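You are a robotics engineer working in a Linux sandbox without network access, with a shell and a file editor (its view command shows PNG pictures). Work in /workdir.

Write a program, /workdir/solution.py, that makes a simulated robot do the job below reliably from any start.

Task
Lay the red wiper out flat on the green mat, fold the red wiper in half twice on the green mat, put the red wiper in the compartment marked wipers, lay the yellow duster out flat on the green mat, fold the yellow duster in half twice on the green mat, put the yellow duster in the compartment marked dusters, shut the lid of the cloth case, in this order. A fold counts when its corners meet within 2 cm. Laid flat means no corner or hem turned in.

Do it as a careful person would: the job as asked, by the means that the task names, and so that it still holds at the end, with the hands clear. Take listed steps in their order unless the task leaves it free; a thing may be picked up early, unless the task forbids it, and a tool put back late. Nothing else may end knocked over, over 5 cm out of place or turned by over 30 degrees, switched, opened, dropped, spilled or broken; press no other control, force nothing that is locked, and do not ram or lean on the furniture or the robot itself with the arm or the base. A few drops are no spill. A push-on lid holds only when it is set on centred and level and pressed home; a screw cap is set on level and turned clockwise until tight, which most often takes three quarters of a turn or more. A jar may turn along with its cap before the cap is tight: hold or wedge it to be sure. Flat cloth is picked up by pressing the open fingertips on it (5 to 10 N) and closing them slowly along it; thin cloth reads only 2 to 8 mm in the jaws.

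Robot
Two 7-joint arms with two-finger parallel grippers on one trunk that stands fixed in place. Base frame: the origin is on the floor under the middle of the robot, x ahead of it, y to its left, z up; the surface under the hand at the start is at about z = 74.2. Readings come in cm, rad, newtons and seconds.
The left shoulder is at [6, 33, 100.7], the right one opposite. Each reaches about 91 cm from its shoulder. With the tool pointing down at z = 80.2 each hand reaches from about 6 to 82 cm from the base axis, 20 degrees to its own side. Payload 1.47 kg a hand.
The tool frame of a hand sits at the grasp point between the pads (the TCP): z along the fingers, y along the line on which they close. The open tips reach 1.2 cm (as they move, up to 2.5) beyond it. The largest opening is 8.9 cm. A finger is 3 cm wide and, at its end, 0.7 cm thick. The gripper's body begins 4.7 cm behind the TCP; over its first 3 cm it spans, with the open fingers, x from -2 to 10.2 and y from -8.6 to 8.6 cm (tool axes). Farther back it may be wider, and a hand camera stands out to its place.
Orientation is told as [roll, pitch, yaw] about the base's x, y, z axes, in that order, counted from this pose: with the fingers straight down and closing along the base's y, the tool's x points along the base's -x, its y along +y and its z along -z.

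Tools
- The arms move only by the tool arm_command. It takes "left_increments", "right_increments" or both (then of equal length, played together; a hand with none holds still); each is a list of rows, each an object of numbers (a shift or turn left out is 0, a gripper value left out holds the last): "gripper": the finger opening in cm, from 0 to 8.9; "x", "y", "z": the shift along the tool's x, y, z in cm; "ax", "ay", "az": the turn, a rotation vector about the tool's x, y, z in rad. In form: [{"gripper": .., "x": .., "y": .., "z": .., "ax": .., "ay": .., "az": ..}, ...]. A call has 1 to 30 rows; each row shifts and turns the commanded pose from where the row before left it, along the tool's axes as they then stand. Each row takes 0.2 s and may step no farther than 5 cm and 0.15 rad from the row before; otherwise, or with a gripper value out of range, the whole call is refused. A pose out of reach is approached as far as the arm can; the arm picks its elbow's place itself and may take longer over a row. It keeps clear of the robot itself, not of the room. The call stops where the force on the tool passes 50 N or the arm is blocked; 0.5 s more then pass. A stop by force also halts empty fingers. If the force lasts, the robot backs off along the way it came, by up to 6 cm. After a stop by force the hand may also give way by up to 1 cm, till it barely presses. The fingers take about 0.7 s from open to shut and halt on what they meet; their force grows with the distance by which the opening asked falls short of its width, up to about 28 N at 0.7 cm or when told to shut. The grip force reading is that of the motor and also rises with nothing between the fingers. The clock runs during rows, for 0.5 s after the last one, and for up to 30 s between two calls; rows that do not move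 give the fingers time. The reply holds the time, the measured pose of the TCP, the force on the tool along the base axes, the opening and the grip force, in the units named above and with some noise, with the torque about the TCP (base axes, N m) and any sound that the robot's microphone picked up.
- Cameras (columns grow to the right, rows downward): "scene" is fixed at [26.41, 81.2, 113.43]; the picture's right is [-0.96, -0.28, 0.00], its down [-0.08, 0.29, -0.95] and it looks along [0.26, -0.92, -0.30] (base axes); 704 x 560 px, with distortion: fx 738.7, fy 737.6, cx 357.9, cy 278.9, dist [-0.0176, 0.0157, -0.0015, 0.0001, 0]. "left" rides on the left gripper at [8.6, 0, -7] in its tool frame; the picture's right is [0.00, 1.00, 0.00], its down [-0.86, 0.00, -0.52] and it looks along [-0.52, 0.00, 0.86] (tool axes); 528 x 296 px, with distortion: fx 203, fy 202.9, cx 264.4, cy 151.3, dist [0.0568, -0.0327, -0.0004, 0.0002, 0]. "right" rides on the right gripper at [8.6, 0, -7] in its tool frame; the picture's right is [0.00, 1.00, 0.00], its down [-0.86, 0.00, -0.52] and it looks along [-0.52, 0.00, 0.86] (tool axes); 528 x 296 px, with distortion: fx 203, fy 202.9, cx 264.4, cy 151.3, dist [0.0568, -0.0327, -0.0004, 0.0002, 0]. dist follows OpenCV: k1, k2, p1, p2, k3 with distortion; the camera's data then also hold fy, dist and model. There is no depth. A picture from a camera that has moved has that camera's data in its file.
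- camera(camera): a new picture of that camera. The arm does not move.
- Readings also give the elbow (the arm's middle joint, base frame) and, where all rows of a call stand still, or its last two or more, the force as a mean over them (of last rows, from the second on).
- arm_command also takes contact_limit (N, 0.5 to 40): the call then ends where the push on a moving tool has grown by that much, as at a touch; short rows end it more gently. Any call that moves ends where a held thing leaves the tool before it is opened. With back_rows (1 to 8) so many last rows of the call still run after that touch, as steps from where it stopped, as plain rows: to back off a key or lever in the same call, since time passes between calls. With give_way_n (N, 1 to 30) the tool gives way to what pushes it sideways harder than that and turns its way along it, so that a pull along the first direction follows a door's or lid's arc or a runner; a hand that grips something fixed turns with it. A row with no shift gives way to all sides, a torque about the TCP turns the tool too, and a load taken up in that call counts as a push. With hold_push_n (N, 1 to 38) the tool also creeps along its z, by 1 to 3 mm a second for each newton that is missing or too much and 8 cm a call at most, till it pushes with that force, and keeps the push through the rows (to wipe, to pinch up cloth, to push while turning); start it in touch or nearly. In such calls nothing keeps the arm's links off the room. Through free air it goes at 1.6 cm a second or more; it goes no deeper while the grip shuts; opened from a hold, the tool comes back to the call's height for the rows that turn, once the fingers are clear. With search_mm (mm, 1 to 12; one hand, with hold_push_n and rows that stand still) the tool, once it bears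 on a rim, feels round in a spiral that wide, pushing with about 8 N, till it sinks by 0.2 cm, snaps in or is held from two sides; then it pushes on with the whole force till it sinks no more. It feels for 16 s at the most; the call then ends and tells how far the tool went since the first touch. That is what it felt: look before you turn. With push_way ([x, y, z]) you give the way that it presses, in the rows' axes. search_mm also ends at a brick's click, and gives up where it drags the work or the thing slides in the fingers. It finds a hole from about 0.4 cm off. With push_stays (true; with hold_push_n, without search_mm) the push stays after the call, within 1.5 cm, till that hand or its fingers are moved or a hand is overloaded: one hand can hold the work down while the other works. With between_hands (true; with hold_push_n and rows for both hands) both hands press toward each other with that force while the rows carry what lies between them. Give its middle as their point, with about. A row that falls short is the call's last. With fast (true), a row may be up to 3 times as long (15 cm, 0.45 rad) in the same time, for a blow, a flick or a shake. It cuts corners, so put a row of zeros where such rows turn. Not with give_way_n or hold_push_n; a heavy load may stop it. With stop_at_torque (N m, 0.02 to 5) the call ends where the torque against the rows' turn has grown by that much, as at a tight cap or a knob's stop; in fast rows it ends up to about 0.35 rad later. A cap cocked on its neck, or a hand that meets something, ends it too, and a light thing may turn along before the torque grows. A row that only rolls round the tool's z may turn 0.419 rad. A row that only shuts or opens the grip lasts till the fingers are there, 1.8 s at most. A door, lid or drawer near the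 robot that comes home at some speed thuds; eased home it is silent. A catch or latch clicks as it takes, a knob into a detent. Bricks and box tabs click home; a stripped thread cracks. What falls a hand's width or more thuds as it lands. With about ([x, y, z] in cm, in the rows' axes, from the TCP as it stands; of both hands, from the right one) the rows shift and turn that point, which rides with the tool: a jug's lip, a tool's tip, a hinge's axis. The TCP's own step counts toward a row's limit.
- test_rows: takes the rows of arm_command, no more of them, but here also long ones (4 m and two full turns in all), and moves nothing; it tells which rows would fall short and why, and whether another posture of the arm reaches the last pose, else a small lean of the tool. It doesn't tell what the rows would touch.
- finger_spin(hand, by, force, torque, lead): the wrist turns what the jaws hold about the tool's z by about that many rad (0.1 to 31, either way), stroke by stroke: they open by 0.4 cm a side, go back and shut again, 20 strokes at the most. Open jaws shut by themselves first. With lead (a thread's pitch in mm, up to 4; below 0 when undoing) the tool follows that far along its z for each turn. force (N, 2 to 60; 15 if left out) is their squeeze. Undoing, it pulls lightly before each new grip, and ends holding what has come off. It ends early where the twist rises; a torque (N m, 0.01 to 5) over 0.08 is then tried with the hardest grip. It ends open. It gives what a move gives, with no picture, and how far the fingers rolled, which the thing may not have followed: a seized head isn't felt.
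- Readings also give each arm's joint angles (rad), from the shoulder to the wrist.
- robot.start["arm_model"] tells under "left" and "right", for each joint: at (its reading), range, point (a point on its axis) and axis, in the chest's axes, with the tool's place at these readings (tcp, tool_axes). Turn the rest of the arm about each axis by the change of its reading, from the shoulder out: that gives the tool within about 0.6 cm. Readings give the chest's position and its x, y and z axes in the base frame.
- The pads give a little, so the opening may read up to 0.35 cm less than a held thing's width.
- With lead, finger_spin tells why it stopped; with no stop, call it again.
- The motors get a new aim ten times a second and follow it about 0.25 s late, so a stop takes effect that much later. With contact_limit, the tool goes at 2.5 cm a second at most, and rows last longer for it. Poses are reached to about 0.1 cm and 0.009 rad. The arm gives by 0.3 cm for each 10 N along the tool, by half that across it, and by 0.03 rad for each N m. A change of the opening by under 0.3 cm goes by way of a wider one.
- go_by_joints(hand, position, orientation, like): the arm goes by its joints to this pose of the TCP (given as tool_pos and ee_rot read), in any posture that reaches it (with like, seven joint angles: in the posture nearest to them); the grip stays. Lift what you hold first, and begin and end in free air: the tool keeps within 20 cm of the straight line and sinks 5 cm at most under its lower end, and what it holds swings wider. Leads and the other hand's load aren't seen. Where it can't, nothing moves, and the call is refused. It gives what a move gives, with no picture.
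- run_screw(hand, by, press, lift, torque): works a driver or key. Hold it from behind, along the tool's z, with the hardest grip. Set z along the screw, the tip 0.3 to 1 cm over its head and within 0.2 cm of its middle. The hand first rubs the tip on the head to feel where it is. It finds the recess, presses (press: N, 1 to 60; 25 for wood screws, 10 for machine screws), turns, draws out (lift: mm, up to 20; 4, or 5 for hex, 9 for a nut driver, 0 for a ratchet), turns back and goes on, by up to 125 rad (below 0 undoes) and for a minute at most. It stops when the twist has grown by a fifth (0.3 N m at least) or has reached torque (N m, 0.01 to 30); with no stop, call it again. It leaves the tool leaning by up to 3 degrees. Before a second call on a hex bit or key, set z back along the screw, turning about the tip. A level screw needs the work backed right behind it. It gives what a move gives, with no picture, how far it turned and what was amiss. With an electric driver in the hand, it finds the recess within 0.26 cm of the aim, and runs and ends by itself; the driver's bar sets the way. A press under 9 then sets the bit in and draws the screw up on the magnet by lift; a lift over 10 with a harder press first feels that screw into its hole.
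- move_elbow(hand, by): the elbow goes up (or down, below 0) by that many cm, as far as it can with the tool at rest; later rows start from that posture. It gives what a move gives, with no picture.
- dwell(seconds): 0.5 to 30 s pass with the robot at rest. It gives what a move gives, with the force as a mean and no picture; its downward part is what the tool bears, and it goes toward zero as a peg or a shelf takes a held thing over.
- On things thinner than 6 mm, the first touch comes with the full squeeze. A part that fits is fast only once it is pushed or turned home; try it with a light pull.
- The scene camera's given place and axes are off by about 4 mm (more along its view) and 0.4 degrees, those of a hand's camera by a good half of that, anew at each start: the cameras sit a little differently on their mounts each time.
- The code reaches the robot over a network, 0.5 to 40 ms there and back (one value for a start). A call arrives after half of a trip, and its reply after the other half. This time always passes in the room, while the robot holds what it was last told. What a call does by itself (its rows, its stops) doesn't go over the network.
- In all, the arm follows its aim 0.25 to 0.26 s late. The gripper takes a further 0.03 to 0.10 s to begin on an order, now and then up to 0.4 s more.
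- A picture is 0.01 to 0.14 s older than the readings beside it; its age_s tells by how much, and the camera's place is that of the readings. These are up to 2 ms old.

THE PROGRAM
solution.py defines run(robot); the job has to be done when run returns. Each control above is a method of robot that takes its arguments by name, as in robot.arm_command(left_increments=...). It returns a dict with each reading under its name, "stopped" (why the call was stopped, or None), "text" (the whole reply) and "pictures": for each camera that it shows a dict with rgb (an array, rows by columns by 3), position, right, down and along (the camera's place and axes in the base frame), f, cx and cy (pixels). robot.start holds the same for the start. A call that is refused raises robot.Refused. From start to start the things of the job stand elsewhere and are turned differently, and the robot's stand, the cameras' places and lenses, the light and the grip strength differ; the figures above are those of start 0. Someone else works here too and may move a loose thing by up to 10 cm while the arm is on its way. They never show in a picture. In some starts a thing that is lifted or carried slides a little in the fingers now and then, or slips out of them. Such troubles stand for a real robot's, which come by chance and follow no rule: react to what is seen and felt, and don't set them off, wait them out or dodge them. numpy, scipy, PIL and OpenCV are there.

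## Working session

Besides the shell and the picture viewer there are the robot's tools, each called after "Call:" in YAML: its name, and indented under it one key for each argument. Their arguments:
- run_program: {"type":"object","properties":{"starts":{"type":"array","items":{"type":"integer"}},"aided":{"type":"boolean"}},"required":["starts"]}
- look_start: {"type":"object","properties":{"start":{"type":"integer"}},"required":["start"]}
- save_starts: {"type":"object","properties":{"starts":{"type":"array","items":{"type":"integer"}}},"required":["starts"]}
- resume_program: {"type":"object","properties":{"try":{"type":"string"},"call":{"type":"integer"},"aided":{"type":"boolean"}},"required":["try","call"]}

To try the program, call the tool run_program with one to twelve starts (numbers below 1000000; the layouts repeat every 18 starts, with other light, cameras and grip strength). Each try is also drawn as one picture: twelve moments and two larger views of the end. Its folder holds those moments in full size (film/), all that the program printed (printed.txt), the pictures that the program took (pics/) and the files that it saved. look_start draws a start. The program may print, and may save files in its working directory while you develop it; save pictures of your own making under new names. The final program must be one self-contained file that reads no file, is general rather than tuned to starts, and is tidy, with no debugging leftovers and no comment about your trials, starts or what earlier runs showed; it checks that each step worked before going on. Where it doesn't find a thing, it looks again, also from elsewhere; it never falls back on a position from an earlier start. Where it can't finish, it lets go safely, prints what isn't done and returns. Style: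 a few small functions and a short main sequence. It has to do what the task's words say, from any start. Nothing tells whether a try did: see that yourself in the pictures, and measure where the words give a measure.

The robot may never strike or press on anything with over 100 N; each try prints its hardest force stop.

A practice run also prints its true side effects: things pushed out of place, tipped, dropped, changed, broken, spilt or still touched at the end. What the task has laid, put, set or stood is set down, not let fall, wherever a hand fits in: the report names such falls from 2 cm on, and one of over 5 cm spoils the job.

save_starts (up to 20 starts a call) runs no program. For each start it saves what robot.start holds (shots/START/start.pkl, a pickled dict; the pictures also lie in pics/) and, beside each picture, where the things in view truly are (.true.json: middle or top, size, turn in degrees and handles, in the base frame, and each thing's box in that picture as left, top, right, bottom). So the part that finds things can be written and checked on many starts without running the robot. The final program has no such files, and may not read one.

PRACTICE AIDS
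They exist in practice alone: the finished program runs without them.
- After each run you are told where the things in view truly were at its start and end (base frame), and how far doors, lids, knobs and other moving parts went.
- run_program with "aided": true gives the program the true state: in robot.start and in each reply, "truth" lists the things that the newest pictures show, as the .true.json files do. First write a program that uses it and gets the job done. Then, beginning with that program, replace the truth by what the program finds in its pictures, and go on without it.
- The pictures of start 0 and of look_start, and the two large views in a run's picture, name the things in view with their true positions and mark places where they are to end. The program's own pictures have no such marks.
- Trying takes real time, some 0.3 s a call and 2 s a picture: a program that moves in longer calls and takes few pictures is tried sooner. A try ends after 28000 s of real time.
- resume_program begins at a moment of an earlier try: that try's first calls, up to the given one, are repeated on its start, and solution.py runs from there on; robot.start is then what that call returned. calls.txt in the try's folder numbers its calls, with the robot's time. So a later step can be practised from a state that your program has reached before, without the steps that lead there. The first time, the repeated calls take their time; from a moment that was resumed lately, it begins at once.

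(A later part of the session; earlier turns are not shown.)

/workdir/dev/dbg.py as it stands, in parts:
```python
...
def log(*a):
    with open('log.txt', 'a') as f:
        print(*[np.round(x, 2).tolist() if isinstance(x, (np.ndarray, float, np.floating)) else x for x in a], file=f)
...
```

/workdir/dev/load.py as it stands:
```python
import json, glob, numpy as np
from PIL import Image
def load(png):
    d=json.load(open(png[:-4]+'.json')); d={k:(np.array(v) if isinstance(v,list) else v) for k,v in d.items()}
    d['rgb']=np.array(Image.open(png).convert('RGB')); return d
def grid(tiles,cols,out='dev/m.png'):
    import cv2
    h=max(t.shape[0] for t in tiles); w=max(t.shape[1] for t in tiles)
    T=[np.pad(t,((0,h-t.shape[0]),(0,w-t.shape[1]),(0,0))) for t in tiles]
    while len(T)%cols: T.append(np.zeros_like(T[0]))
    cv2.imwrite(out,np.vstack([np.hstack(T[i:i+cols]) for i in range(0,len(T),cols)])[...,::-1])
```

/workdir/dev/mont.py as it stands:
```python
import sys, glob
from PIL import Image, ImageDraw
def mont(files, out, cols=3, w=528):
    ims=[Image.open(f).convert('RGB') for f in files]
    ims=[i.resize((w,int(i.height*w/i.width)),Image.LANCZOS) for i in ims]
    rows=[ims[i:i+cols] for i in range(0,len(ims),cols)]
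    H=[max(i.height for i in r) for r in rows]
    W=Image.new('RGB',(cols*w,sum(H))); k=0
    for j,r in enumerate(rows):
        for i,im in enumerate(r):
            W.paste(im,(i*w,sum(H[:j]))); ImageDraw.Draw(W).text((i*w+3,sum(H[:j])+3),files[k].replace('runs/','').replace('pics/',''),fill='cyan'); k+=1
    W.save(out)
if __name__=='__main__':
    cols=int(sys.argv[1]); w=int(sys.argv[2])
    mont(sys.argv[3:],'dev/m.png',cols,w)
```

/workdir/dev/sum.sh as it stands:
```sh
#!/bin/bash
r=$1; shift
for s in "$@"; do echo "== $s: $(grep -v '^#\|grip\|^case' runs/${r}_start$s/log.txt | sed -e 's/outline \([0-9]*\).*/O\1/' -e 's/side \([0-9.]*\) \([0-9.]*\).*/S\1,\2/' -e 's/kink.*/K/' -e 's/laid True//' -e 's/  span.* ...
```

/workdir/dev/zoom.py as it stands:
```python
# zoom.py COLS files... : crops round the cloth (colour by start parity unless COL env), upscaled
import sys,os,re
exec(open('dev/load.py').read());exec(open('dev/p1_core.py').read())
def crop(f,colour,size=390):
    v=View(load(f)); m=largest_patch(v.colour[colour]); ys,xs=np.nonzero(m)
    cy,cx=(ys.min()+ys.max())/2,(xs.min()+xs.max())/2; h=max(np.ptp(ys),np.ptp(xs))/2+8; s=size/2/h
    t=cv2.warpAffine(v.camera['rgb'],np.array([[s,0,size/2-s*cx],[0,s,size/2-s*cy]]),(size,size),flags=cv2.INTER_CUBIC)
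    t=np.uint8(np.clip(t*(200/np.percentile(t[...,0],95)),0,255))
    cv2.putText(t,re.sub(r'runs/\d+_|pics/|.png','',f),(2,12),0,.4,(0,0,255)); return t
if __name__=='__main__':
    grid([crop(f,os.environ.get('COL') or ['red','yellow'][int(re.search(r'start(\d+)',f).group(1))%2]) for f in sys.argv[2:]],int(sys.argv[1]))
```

Call:
run_program:
  starts: [0,1,2,3,4,5,6,7,8,9,10,11]
  aided: true

```text
start 0: the program ran to its end; ended at 353 s after 140 calls; force stops 0; side effects: none; picture: runs/010_start0/film.png
truly, at the start (base frame, cm): red wiper middle [48.5, 18.7, 75.9]; green mat top [58.7, -14.0, 74.2], turned -90.0 degrees; compartment marked wipers top [71.9, -22.1, 74.6], turned 113.0 degrees; yellow duster middle [67.9, 23.5, 76.0]; compartment marked dusters top [54.5, -29.7, 74.6], turned 113.0 degrees; cloth case lid middle [57.8, -13.5, 88.9], turned to 110.0 degrees (shut 0.0, open 110.0); cloth case middle [63.2, -25.9, 76.4], turned 113.0 degrees
truly, at the end (base frame, cm): red wiper middle [54.6, -11.2, 74.7]; green mat top [58.7, -14.0, 74.2], turned -90.0 degrees; compartment marked wipers top [47.1, -61.0, 74.4], turned -90.0 degrees; yellow duster middle [67.9, 23.5, 76.0]; compartment marked dusters top [66.1, -60.9, 74.4], turned -90.0 degrees
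truly, parts that move: cloth case lid turns from 0 (shut) to 110 (open) degrees: 110 at the start, 110 to 110 on the way, 110 at the end

start 1: the program ran to its end; ended at 231 s after 93 calls; force stops 0; side effects: wc duster is still touched; picture: runs/010_start1/film.png
truly, at the start (base frame, cm): red wiper middle [43.1, 23.7, 76.0]; green mat top [53.8, -9.0, 74.2], turned -90.0 degrees; compartment marked wipers top [41.0, -49.5, 74.5], turned -8.0 degrees; yellow duster middle [67.2, 27.4, 75.8]; compartment marked dusters top [43.6, -30.7, 74.6], turned -8.0 degrees; cloth case lid middle [55.7, -42.0, 88.8], turned to 110.0 degrees (shut 0.0, open 110.0); cloth case middle [42.3, -40.1, 76.4], turned -8.0 degrees
truly, at the end (base frame, cm): red wiper middle [43.1, 23.7, 76.0]; green mat top [53.8, -9.0, 74.2], turned -90.0 degrees; compartment marked wipers top [42.3, -55.4, 74.4], turned -90.0 degrees; yellow duster middle [51.3, -6.9, 74.6]; compartment marked dusters top [61.3, -55.4, 74.4], turned -90.0 degrees; cloth case middle [51.8, -55.4, 76.2], turned -90.0 degrees; probe fixture leaflet middle [61.9, 21.0, 52.3], turned -90.0 degrees; mailer leaflet middle [61.9, -39.0, 52.3], turned -90.0 degrees
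truly, parts that move: cloth case lid turns from 0 (shut) to 110 (open) degrees: 110 at the start, 110 to 110 on the way, 110 at the end

start 2: the program ran to its end; ended at 288 s after 114 calls; force stops 0; side effects: none; picture: runs/010_start2/film.png
truly, at the start (base frame, cm): red wiper middle [30.3, 44.1, 76.2]; green mat top [43.8, 11.0, 74.2], turned -90.0 degrees; compartment marked wipers top [43.7, -28.5, 74.4], turned -106.0 degrees; yellow duster middle [58.2, 44.0, 76.0]; compartment marked dusters top [61.9, -33.7, 74.4], turned -106.0 degrees; cloth case middle [52.8, -31.1, 76.2], turned -106.0 degrees
truly, at the end (base frame, cm): red wiper middle [46.7, 8.4, 74.6]; green mat top [43.8, 11.0, 74.2], turned -90.0 degrees; compartment marked wipers top [33.2, -36.4, 74.4], turned -90.0 degrees; yellow duster middle [58.2, 44.0, 76.0]; compartment marked dusters top [52.2, -36.3, 74.4], turned -90.0 degrees; cloth case lid middle [42.7, -49.8, 88.7], turned to 110.0 degrees (shut 0.0, open 110.0); cloth case middle [42.7, -36.3, 76.2], turned -90.0 degrees
truly, parts that move: cloth case lid turns from 0 (shut) to 110 (open) degrees: 110 at the start, 110 to 110 on the way, 110 at the end

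start 3: the program ran to its end; ended at 260 s after 115 calls; force stops 0; side effects: none; picture: runs/010_start3/film.png
truly, at the start (base frame, cm): red wiper middle [33.7, 24.1, 76.1]; green mat top [43.8, -14.0, 74.2], turned -90.0 degrees; compartment marked wipers top [40.0, -30.2, 74.6], turned -28.0 degrees; yellow duster middle [56.7, 27.2, 75.5]; compartment marked dusters top [49.0, -13.5, 74.6], turned -28.0 degrees; cloth case lid middle [56.4, -28.3, 88.9], turned to 110.0 degrees (shut 0.0, open 110.0); cloth case middle [44.5, -21.9, 76.4], turned -28.0 degrees
truly, at the end (base frame, cm): red wiper middle [33.7, 24.1, 76.1]; green mat top [43.8, -14.0, 74.2], turned -90.0 degrees; compartment marked wipers top [32.2, -60.7, 74.4], turned -90.0 degrees; yellow duster middle [51.2, -59.2, 75.9]; compartment marked dusters top [51.2, -60.7, 74.4], turned -90.0 degrees; cloth case lid middle [41.7, -74.2, 88.7], turned to 110.0 degrees (shut 0.0, open 110.0); cloth case middle [41.7, -60.7, 76.2], turned -90.0 degrees
truly, parts that move: cloth case lid turns from 0 (shut) to 110 (open) degrees: 110 at the start, 110 to 110 on the way, 110 at the end

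start 4: the program ran to its end; ended at 288 s after 120 calls; force stops 0; side effects: none; picture: runs/010_start4/film.png
truly, at the start (base frame, cm): red wiper middle [41.8, 29.9, 76.0]; green mat top [53.8, -9.0, 74.2], turned -90.0 degrees; compartment marked wipers top [63.1, -26.8, 74.6], turned -155.0 degrees; yellow duster middle [64.9, 25.8, 76.0]; compartment marked dusters top [71.1, -44.0, 74.5], turned -155.0 degrees; cloth case lid middle [54.9, -41.2, 88.8], turned to 110.0 degrees (shut 0.0, open 110.0); cloth case middle [67.1, -35.4, 76.4], turned -155.0 degrees
truly, at the end (base frame, cm): red wiper middle [40.5, -57.3, 76.1]; green mat top [53.8, -9.0, 74.2], turned -90.0 degrees; compartment marked wipers top [42.3, -55.7, 74.4], turned -89.0 degrees; yellow duster middle [64.9, 25.8, 76.0]; compartment marked dusters top [61.3, -55.5, 74.4], turned -89.0 degrees; cloth case lid middle [52.0, -69.1, 88.7], turned to 110.0 degrees (shut 0.0, open 110.0); cloth case middle [51.8, -55.6, 76.2], turned -89.0 degrees
truly, parts that move: cloth case lid turns from 0 (shut) to 110 (open) degrees: 110 at the start, 110 to 110 on the way, 110 at the end

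start 5: the program ran to its end; ended at 304 s after 126 calls; force stops 0; side effects: none; picture: runs/010_start5/film.png
truly, at the start (base frame, cm): red wiper middle [47.2, 27.3, 76.3]; green mat top [58.8, -14.0, 74.2], turned -90.0 degrees; compartment marked wipers top [69.3, -29.0, 74.6], turned 20.0 degrees; yellow duster middle [69.1, 23.6, 75.7]; compartment marked dusters top [62.7, -11.2, 74.6], turned 20.0 degrees; cloth case middle [66.0, -20.1, 76.4], turned 20.0 degrees; cloth case lid middle [78.7, -15.4, 88.9], turned to 110.0 degrees (shut 0.0, open 110.0)
truly, at the end (base frame, cm): red wiper middle [47.2, 27.3, 76.3]; green mat top [58.8, -14.0, 74.2], turned -90.0 degrees; compartment marked wipers top [47.0, -60.7, 74.4], turned -90.0 degrees; yellow duster middle [66.4, -59.0, 75.4]; compartment marked dusters top [66.0, -60.7, 74.4], turned -90.0 degrees; cloth case lid middle [56.6, -74.2, 88.7], turned to 110.0 degrees (shut 0.0, open 110.0); cloth case middle [56.5, -60.7, 76.2], turned -90.0 degrees
truly, parts that move: cloth case lid turns from 0 (shut) to 110 (open) degrees: 110 at the start, 110 to 110 on the way, 110 at the end

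start 6: the program ran to its end; ended at 334 s after 142 calls; force stops 0; side effects: none; picture: runs/010_start6/film.png
truly, at the start (base frame, cm): red wiper middle [48.2, 25.9, 75.8]; green mat top [58.8, -14.0, 74.2], turned -90.0 degrees; compartment marked wipers top [73.9, -12.7, 74.6], turned 144.0 degrees; yellow duster middle [69.2, 18.3, 75.8]; cloth case lid middle [57.4, -12.4, 88.9], turned to 110.0 degrees (shut 0.0, open 110.0)
truly, at the end (base frame, cm): red wiper middle [49.7, -55.2, 76.2]; green mat top [58.8, -14.0, 74.2], turned -90.0 degrees; compartment marked wipers top [47.2, -60.9, 74.4], turned -90.0 degrees; yellow duster middle [69.2, 18.3, 75.8]; compartment marked dusters top [66.2, -60.8, 74.4], turned -90.0 degrees; cloth case lid middle [56.8, -74.4, 88.7], turned to 110.0 degrees (shut 0.0, open 110.0); cloth case middle [56.7, -60.9, 76.2], turned -90.0 degrees
truly, parts that move: cloth case lid turns from 0 (shut) to 110 (open) degrees: 110 at the start, 110 to 110 on the way, 110 at the end

start 7: the program ran to its end; ended at 274 s after 115 calls; force stops 0; side effects: none; picture: runs/010_start7/film.png
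truly, at the start (base frame, cm): red wiper middle [39.5, 33.1, 75.9]; green mat top [48.8, -4.0, 74.2], turned -90.0 degrees; compartment marked wipers top [62.7, -32.1, 74.6], turned 154.0 degrees; yellow duster middle [61.4, 27.5, 76.0]; compartment marked dusters top [54.3, -49.2, 74.5], turned 154.0 degrees; cloth case lid middle [46.3, -34.8, 88.8], turned to 110.0 degrees (shut 0.0, open 110.0); cloth case middle [58.5, -40.7, 76.4], turned 154.0 degrees
truly, at the end (base frame, cm): red wiper middle [39.5, 33.1, 75.9]; green mat top [48.8, -4.0, 74.2], turned -90.0 degrees; compartment marked wipers top [37.6, -51.1, 74.4], turned -90.0 degrees; yellow duster middle [54.9, -48.4, 75.9]; compartment marked dusters top [56.6, -51.0, 74.4], turned -90.0 degrees; cloth case lid middle [47.1, -64.6, 88.7], turned to 110.0 degrees (shut 0.0, open 110.0); cloth case middle [47.1, -51.1, 76.2], turned -90.0 degrees
truly, parts that move: cloth case lid turns from 0 (shut) to 110 (open) degrees: 110 at the start, 110 to 110 on the way, 110 at the end

start 8: the program ran to its end; ended at 355 s after 147 calls; force stops 0; side effects: none; picture: runs/010_start8/film.png
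truly, at the start (base frame, cm): red wiper middle [35.8, 27.7, 75.9]; green mat top [48.8, -9.0, 74.2], turned -90.0 degrees; compartment marked wipers top [46.6, -35.9, 74.6], turned 5.0 degrees; yellow duster middle [60.5, 26.7, 76.1]; compartment marked dusters top [45.0, -16.9, 74.6], turned 5.0 degrees; cloth case lid middle [59.3, -25.2, 88.9], turned to 110.0 degrees (shut 0.0, open 110.0); cloth case middle [45.8, -26.4, 76.4], turned 5.0 degrees
truly, at the end (base frame, cm): red wiper middle [37.5, -51.4, 76.1]; green mat top [48.8, -9.0, 74.2], turned -90.0 degrees; compartment marked wipers top [37.4, -55.8, 74.4], turned -90.0 degrees; yellow duster middle [60.5, 26.7, 76.1]; compartment marked dusters top [56.4, -55.7, 74.4], turned -90.0 degrees; cloth case lid middle [46.9, -69.3, 88.7], turned to 110.0 degrees (shut 0.0, open 110.0); cloth case middle [46.9, -55.7, 76.2], turned -90.0 degrees
truly, parts that move: cloth case lid turns from 0 (shut) to 110 (open) degrees: 110 at the start, 110 to 110 on the way, 110 at the end

start 9: the program ran to its end; ended at 312 s after 123 calls; force stops 1, the hardest at 50 N; side effects: none; picture: runs/010_start9/film.png
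truly, at the start (base frame, cm): red wiper middle [45.4, 18.0, 75.9]; green mat top [58.8, -14.0, 74.2], turned -90.0 degrees; compartment marked wipers top [72.1, -13.6, 74.6], turned -167.0 degrees; yellow duster middle [67.2, 21.4, 75.8]; compartment marked dusters top [76.5, -32.0, 74.6], turned -167.0 degrees; cloth case lid middle [61.1, -25.9, 88.9], turned to 110.0 degrees (shut 0.0, open 110.0); cloth case middle [74.3, -22.8, 76.4], turned -167.0 degrees
truly, at the end (base frame, cm): red wiper middle [45.4, 18.0, 75.9]; green mat top [58.8, -14.0, 74.2], turned -90.0 degrees; compartment marked wipers top [54.7, -40.6, 74.6], turned -162.0 degrees; yellow duster middle [54.8, -12.1, 74.5]; compartment marked dusters top [60.6, -58.6, 74.5], turned -162.0 degrees
truly, parts that move: cloth case lid turns from 0 (shut) to 110 (open) degrees: 110 at the start, 110 to 110 on the way, 110 at the end

start 10: the program ran to its end; ended at 270 s after 117 calls; force stops 0; side effects: none; picture: runs/010_start10/film.png
truly, at the start (base frame, cm): red wiper middle [41.6, 31.8, 75.6]; green mat top [53.7, -4.0, 74.2], turned -90.0 degrees; compartment marked wipers top [54.9, -18.3, 74.6], turned 29.0 degrees; yellow duster middle [63.4, 32.0, 75.8]; compartment marked dusters top [45.7, -1.7, 74.6], turned 29.0 degrees; cloth case lid middle [62.2, -3.5, 88.9], turned to 110.0 degrees (shut 0.0, open 110.0); cloth case middle [50.3, -10.0, 76.4], turned 29.0 degrees
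truly, at the end (base frame, cm): red wiper middle [41.1, -47.6, 75.8]; green mat top [53.7, -4.0, 74.2], turned -90.0 degrees; compartment marked wipers top [42.5, -50.7, 74.4], turned -90.0 degrees; yellow duster middle [63.4, 32.0, 75.8]; compartment marked dusters top [61.5, -50.7, 74.4], turned -90.0 degrees; cloth case lid middle [52.0, -64.2, 88.7], turned to 110.0 degrees (shut 0.0, open 110.0); cloth case middle [52.0, -50.7, 76.2], turned -90.0 degrees
truly, parts that move: cloth case lid turns from 0 (shut) to 110 (open) degrees: 110 at the start, 110 to 110 on the way, 110 at the end

start 11: the program ran to its end; ended at 232 s after 92 calls; force stops 0; side effects: none; picture: runs/010_start11/film.png
truly, at the start (base frame, cm): red wiper middle [35.8, 28.7, 76.1]; green mat top [48.8, -4.0, 74.2], turned -90.0 degrees; compartment marked wipers top [67.3, -46.3, 74.4], turned 86.0 degrees; yellow duster middle [61.2, 28.0, 75.9]; compartment marked dusters top [48.3, -45.0, 74.4], turned 86.0 degrees; cloth case lid middle [58.8, -32.2, 88.7], turned to 110.0 degrees (shut 0.0, open 110.0); cloth case middle [57.8, -45.7, 76.2], turned 86.0 degrees
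truly, at the end (base frame, cm): red wiper middle [35.8, 28.7, 76.1]; green mat top [48.8, -4.0, 74.2], turned -90.0 degrees; compartment marked wipers top [37.1, -50.7, 74.4], turned -90.0 degrees; yellow duster middle [50.0, -2.7, 74.8]; compartment marked dusters top [56.1, -50.7, 74.4], turned -90.0 degrees; cloth case middle [46.6, -50.7, 76.2], turned -90.0 degrees; mailer leaflet middle [56.9, -34.0, 52.3], turned -90.0 degrees
truly, parts that move: cloth case lid turns from 0 (shut) to 110 (open) degrees: 110 at the start, 110 to 110 on the way, 110 at the end
```

```bash
cd /workdir && dev/sum.sh 010 0 1 4 5 8 9 2 3 6 7 10 11; cat > dev/last.py <<'E'
# last.py N runs... : zoomed crops of the last N 'outline' pictures (+ the final picture) of each run
import sys,re,glob
exec(open('dev/zoom.py').read().split("if __name__")[0])
n=int(sys.argv[1]); T=[]; size=int(os.environ.get('SZ',260))
for d in sys.argv[2:]:
    L=open(d+'/log.txt').read().split('\n'); fs=[]
    for k,l in enumerate(L):
        if l.startswith('outline'): fs.append(re.search(r"pics/\w+.png",[x for x in L[:k] if 'pics/' in x][-1]).group(0))
    z=re.search(r"pics/\w+.png",[x for x in L if 'pics/' in x][-1]).group(0)
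    if z not in fs: fs.append(z)
    col=['red','yellow'][int(re.search(r'start(\d+)',d).group(1))%2]
    row=[crop(d+'/'+f,col,size) for f in fs[-n:]]; T+=row+[np.zeros_like(row[0])]*(n-len(row))
grid(T,n)
E
python3 dev/last.py 6 runs/010_start{0,1,4,5,8,9} && cp dev/m.png dev/m1.png;  python3 dev/last.py 6 runs/010_start{2,3,6,7,10,11}
```

```text
== 0: O211 O344 kite 28.64 K O420 S5.2628.44 laid False O351 side None None O406 kite 27.31 K O514 S3.9423.83 pinch failed O460 S2.7826.25 O643 S1.5426.41 O701 S1.9127.94 O768 frame [0.3 0.4 0.6 0.1] [29.7 24.3 29.2 26.9] O767 frame [1.4 0.1 0.1 0.3] [29.3 27.9 29.6 23.6] pinch failed O734 
== 1: O262 O335 kite 27.02 K O514 S2.2825.53 O810 frame [1.0 0.1 0.9 0.2] [29.1 27.3 28.5 27.9] O769 frame [0.5 0.5 0.3 0.4] [29.1 27.0 29.1 25.0] O718 S1.4428.25 O802 frame [0.9 0.7 0.1 0.5] [29.0 29.2 29.7 24.9] FOLD1 U fold pinch failed 
== 4: O264 O355 kite 26.55 K O664 S2.6124.72 O805 frame [0.5 0.3 1.1 0.8] [29.8 28.2 28.9 25.4] O780 frame [0.3 0.4 0.9 0.3] [29.2 28.0 29.9 24.3] pinch failed O719 S1.3528.27 O802 frame [0.6 0.2 0.7 0.2] [29.7 27.1 29.5 25.8] FOLD1 U ahead [[41.86 -21.03] [47.03 7.76]] expected [[43.45 -22.52] [48.27 6.76]] O410 frame [0.7 0.2 0.1 0.3] [29.5 14.5 29.7 12.6] FOLD2 ahead [[48.08 7.79] [58.57 2.09]] expected [[46.0 0.54] [58.53 -0.98]] O205 frame [0.4 0.1 1.2 1.7] [15.0 10.1 15.1 17.3] STOW 
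== 5: O240 O292 kite 28.57 K O640 S1.5128.41 O822 frame [0.4 0.6 0.1 0.5] [27.5 29.9 28.0 28.4] O805 frame [0.3 0.3 0.2 0.3] [29.2 26.7 29.3 26.7] O730 S1.2128.69 O804 frame [0.1 0.7 0.2 0.2] [25.9 29.2 27.8 29.2] FOLD1 U ahead [[47.89 -27.4] [45.97 2.4]] expected [[47.5 -26.6] [47.95 2.61]] O408 frame [0.6 0.3 0.3 0.5] [14.6 29.3 12.4 29.6] FOLD2 ahead [[49.08 -1.2] [62.1 -3.7]] expected [[46.84 -5.55] [61.46 -4.9]] O213 frame [2.8 0.2 1.2 0.3] [10.5 15.3 17.4 15.7] STOW 
== 8: O234 O361 kite 30.19 K O411 S4.7923.2 O507 S4.0627.18 pinch failed O530 S5.3725.2 O632 S1.4627.98 O798 frame [0.2 0.2 0.2 0.3] [28.3 29.2 25.8 28.4] O782 frame [0.1 0.4 0.1 0.2] [25.1 29.2 26.6 29.3] O793 frame [0.3 0.1 0.1 0.5] [28.9 29.5 24.4 29.3] FOLD1 U ahead [[47.75 -23.44] [44.74 6.44]] expected [[47.56 -21.75] [43.39 7.5]] O405 frame [0.1 0.4 0.2 0.1] [13.1 29.3 13.1 29.6] FOLD2 ahead [[47.06 3.57] [59.98 2.06]] expected [[45.64 -1.69] [58.64 -0.26]] O209 frame [3.2 0.1 0.5 1.8] [14.0 16.5 13.2 15.0] STOW 
== 9: O229 O340 kite 26.47 K O431 S5.3427.83 O571 S7.7333.07 pinch failed O587 S5.3218.65 O715 S1.3627.66 O787 frame [0.3 0.5 0.8 0.3] [28.5 29.1 25.5 29.0] O751 frame [0.7 0.3 0.5 0.1] [28.9 25.2 29.1 25.8] O700 S1.428.48 O733 
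== 2: O227 O298 kite 24.22 K O561 S1.6927.86 O680 S2.2625.55 O743 frame [0.9 1.0 0.5 0.2] [26.5 26.1 28.1 27.2] O705 S1.5127.31 O778 frame [0.9 0.5 0.5 0.8] [27.8 27.1 27.1 28.3] O730 S1.5727.0 O722 
== 3: O242 O359 kite 27.39 K O608 S1.1429.01 O843 frame [0.2 0.4 0.5 1.7] [28.9 29.8 27.5 29.1] O799 frame [0.5 0.5 0.2 0.5] [29.7 28.6 29.3 24.9] O860 frame [0.2 0.1 0.5 0.6] [28.8 29.8 27.9 29.7] FOLD1 D O345 frame [0.1 0.5 0.1 0.2] [11.7 30.4 10.8 29.6] FOLD2 O237 frame [1.3 1.4 0.9 0.3] [16.5 16.3 14.9 14.4] STOW 
== 6: O252 O363 kite 27.01 K O497 S4.9420.83 O680 S2.625.13 O764 frame [3.1 0.6 0.4 0.2] [28.0 29.2 29.3 25.1] O718 S1.5428.08 O823 frame [0.2 0.1 0.7 0.7] [29.1 26.7 29.5 28.3] O753 frame [0.1 0.2 0.8 0.7] [29.9 23.4 29.0 26.8] FOLD1 D O353 frame [0.2 0.2 0.3 0.9] [12.1 28.8 11.2 29.6] FOLD2 O270 frame [2.1 0.6 5.1 0.4] [13.5 16.8 17.1 26.5] STOW 
== 7: O230 O291 kite 32.85 K O703 S1.528.81 O786 frame [0.9 0.3 0.9 0.3] [28.3 29.8 24.5 29.2] O806 frame [0.6 0.7 0.3 0.4] [25.7 29.5 27.6 28.9] O810 frame [0.2 0.5 0.2 0.6] [29.7 26.4 29.2 27.6] FOLD1 D O394 frame [0.4 0.3 0.1 0.1] [29.7 14.4 30.0 11.4] FOLD2 O292 frame [0.9 0.1 1.9 2.0] [18.5 13.1 20.4 17.4] STOW 
== 10: O320 O382 kite 27.22 K O611 S4.4222.11 O808 frame [0.9 1.0 1.2 0.5] [24.1 30.9 31.1 27.5] O820 frame [0.2 0.1 0.2 0.3] [24.8 29.2 29.3 30.2] O802 frame [0.5 0.1 0.6 0.7] [29.5 27.8 30.0 25.3] FOLD1 D O435 frame [0.4 0.5 1.1 0.3] [14.7 30.2 13.8 30.2] FOLD2 O278 frame [0.1 0.2 2.1 0.2] [15.6 14.7 17.1 20.1] STOW 
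== 11: O252 O328 kite 26.99 K O340 O380 kite 26.16 K O504 S3.0722.12 O801 frame [0.1 1.3 1.0 0.7] [29.5 28.1 29.6 24.4] pinch failed O759 frame [0.8 0.1 1.6 0.4] [20.2 29.6 29.2 30.1] pinch failed O708 S1.2428.69 pinch failed 
```

View /workdir/dev/m1.png

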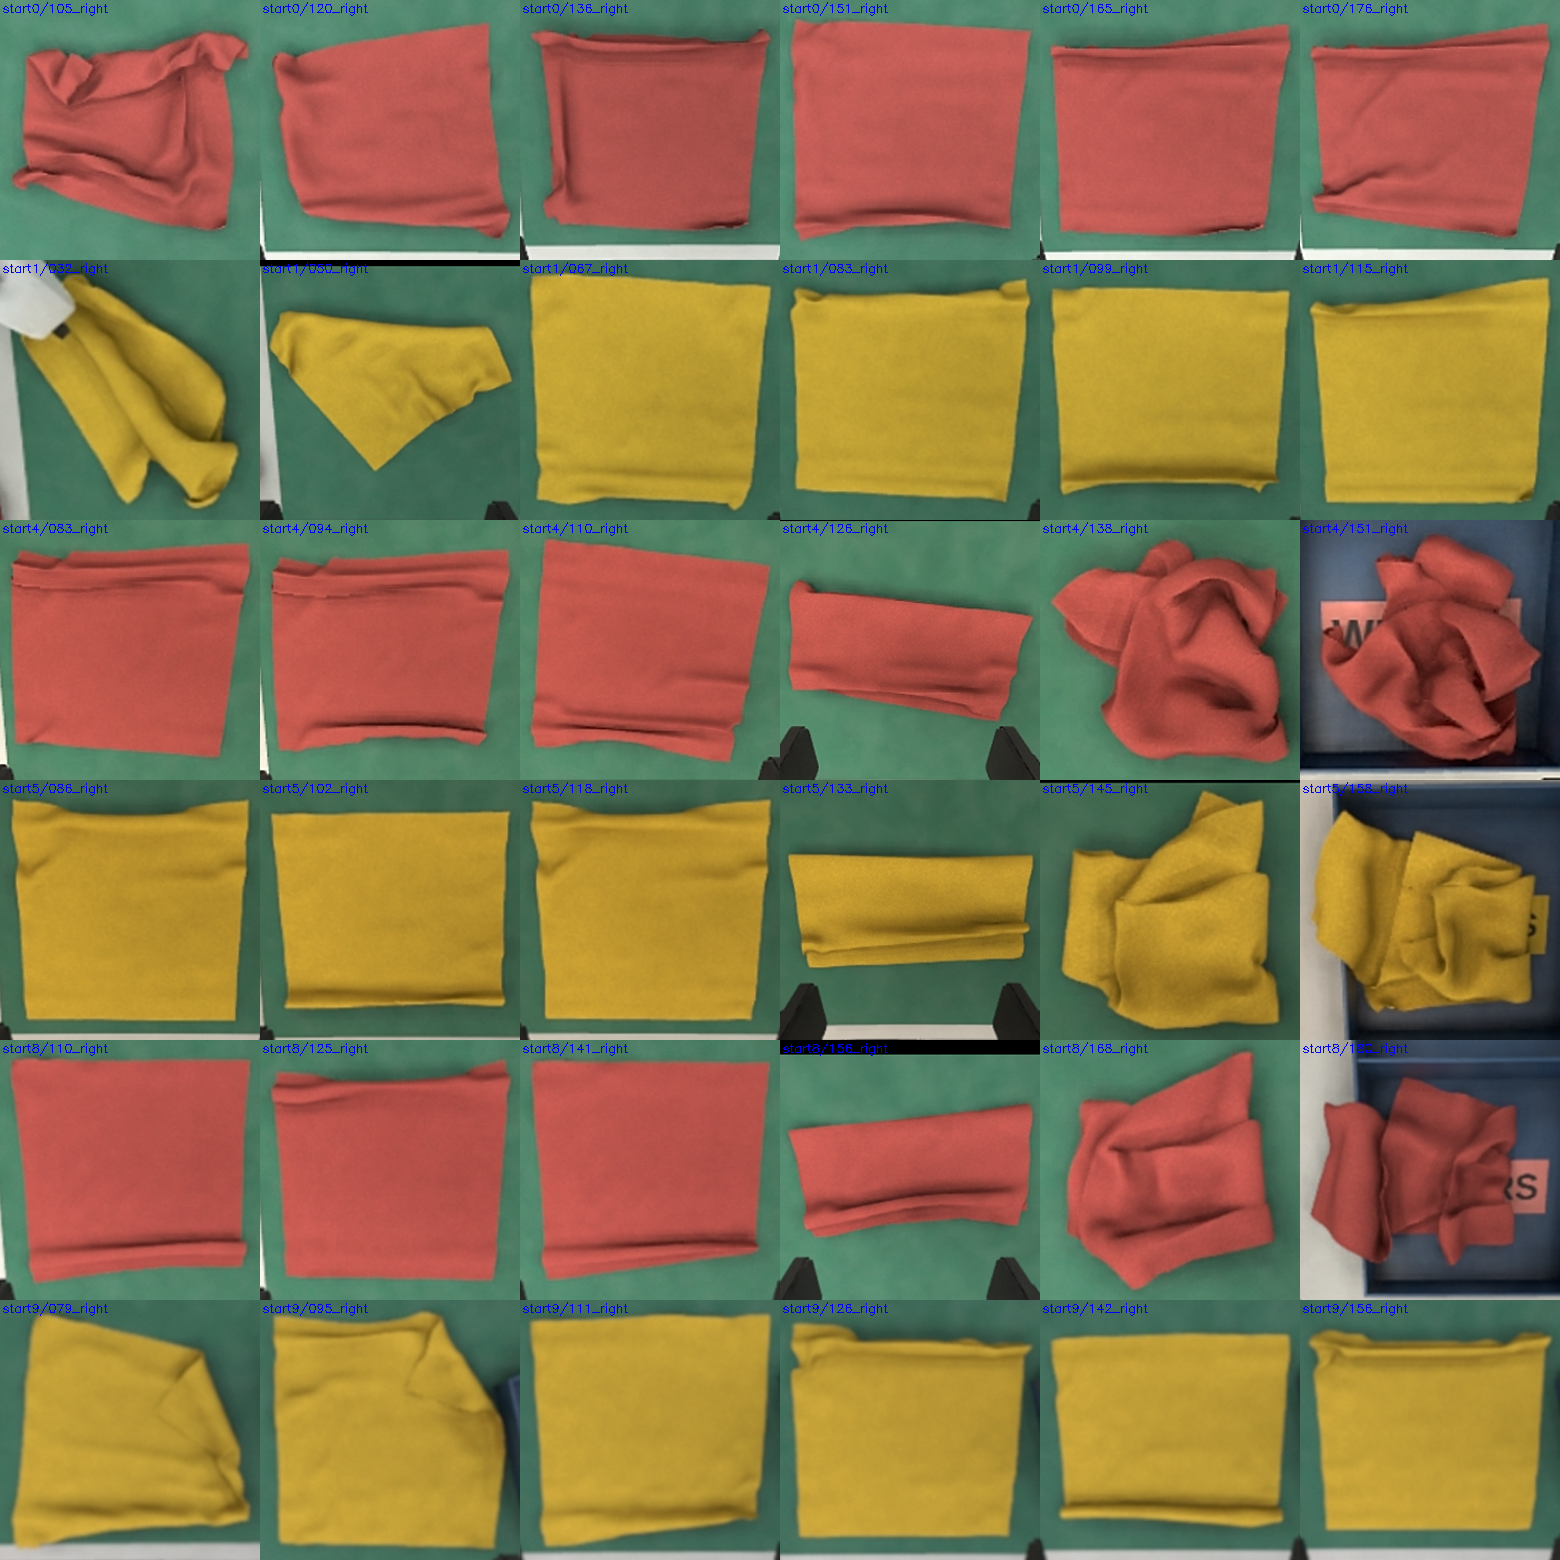

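View /workdir/dev/m.png

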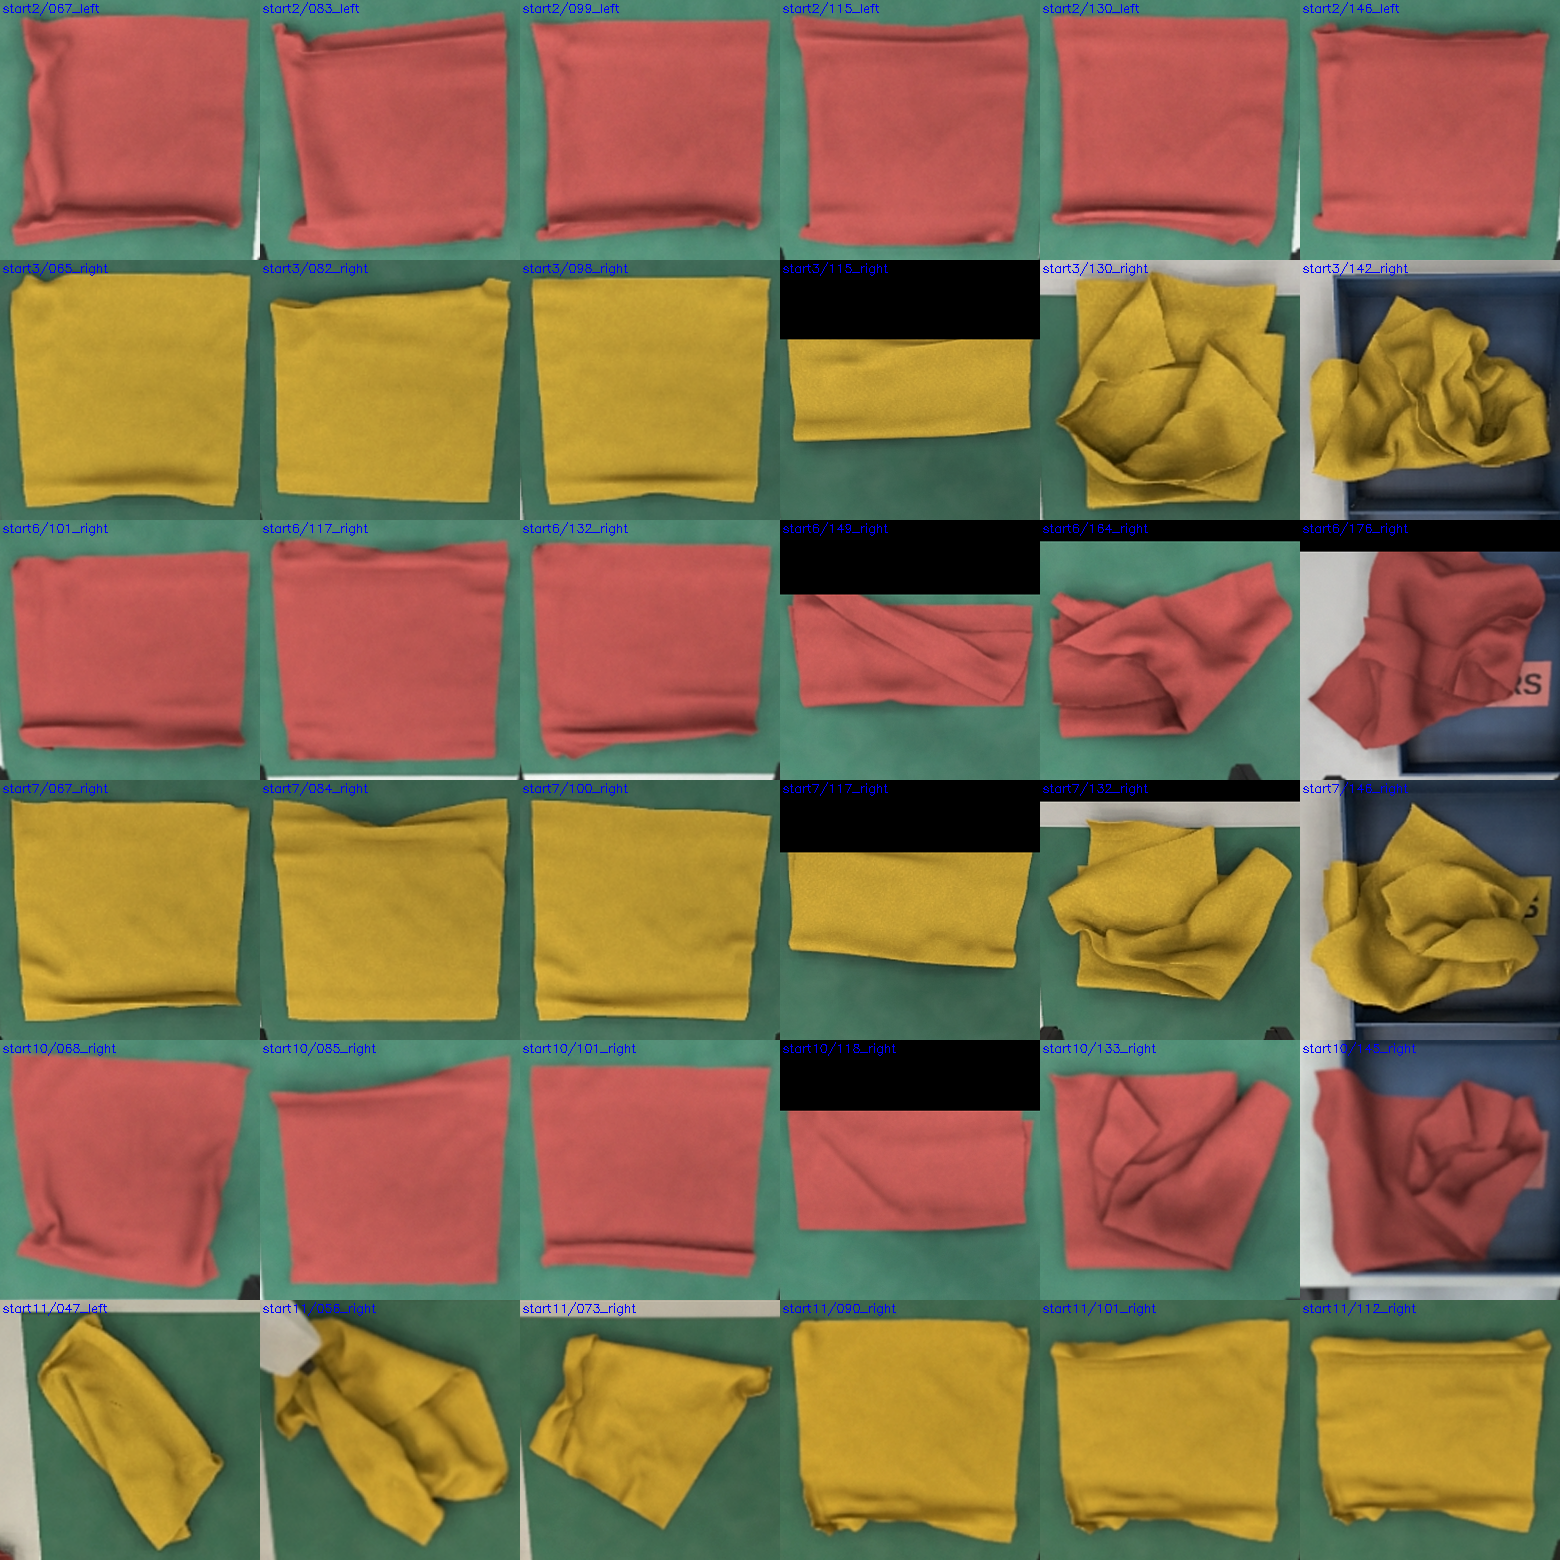

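```bash
cd /workdir
head -16 runs/010_start9/log.txt | cut -c1-230; for s in 3 7 10; do grep -A14 FOLD1 runs/010_start$s/log.txt | grep -o "pics/[0-9a-z_]*.png" | head -2 | sed "s#^#runs/010_start$s/#"; done > /tmp/f; python3 dev/mont.py 3 528 $(sed -n '1p;3p;5p' /tmp/f) $(sed -n '2p;4p;6p' /tmp/f)
```

```text
#1 t=5.4 real=4 l:[39.92, 40.06, 110.22] f=[-0.1, 0.8, 0.1] w=8.88 j7=-0.017 
#2 t=11.5 real=10 r:[58.32, -4.99, 118.66] f=[0.3, 0.0, -0.2] w=8.86 j7=0.503 
#3 pic ['pics/005_right.png']
#4 t=14.1 real=14 r:[58.25, -35.04, 118.82] f=[-0.2, -0.1, 0.3] w=8.86 j7=0.009 
#5 pic ['pics/007_right.png']
case [74.15, -22.61, 3.38] 0.95 mat [58.4, -14.3] [21.0, 20.9]
#6 t=18.5 real=19 r:[72.13, -23.34, 84.1] f=[0.1, -0.7, -0.6] w=2.56 j7=-0.305 
#7 t=19.6 real=21 r:[72.34, -23.02, 78.65] f=[0.2, -0.5, -0.5] w=2.56 j7=-0.307 
#8 t=20.7 real=22 r:[72.33, -23.22, 78.7] f=[2.3, -2.5, 0.1] w=0.26 j7=-0.304 
#9 t=24.7 real=26 r:[58.99, -49.15, 80.94] f=[-0.6, -0.3, 0.4] w=0.0 j7=-1.435 stopped in row 18 (right hand): the held thing left the tool; the commanded pose is now the measured one
#10 t=29.0 real=31 r:[56.85, -62.7, 78.61] f=[5.2, 7.1, 3.5] w=0.0 j7=-2.279 
#11 t=30.9 real=32 r:[57.3, -62.52, 78.87] f=[4.5, 1.5, -0.9] w=1.9 j7=-2.264 
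#12 t=32.0 real=34 r:[55.27, -64.14, 85.68] f=[0.3, 0.4, -0.3] w=1.98 j7=-2.295 
#13 t=35.9 real=37 r:[39.98, -52.57, 110.19] f=[-0.3, -0.2, -0.3] w=1.98 j7=-0.422 
#14 t=38.8 real=39 l:[60.69, 23.71, 114.65] f=[0.5, -0.5, 0.7] w=8.88 j7=0.209 
#15 pic ['pics/021_left.png']
```

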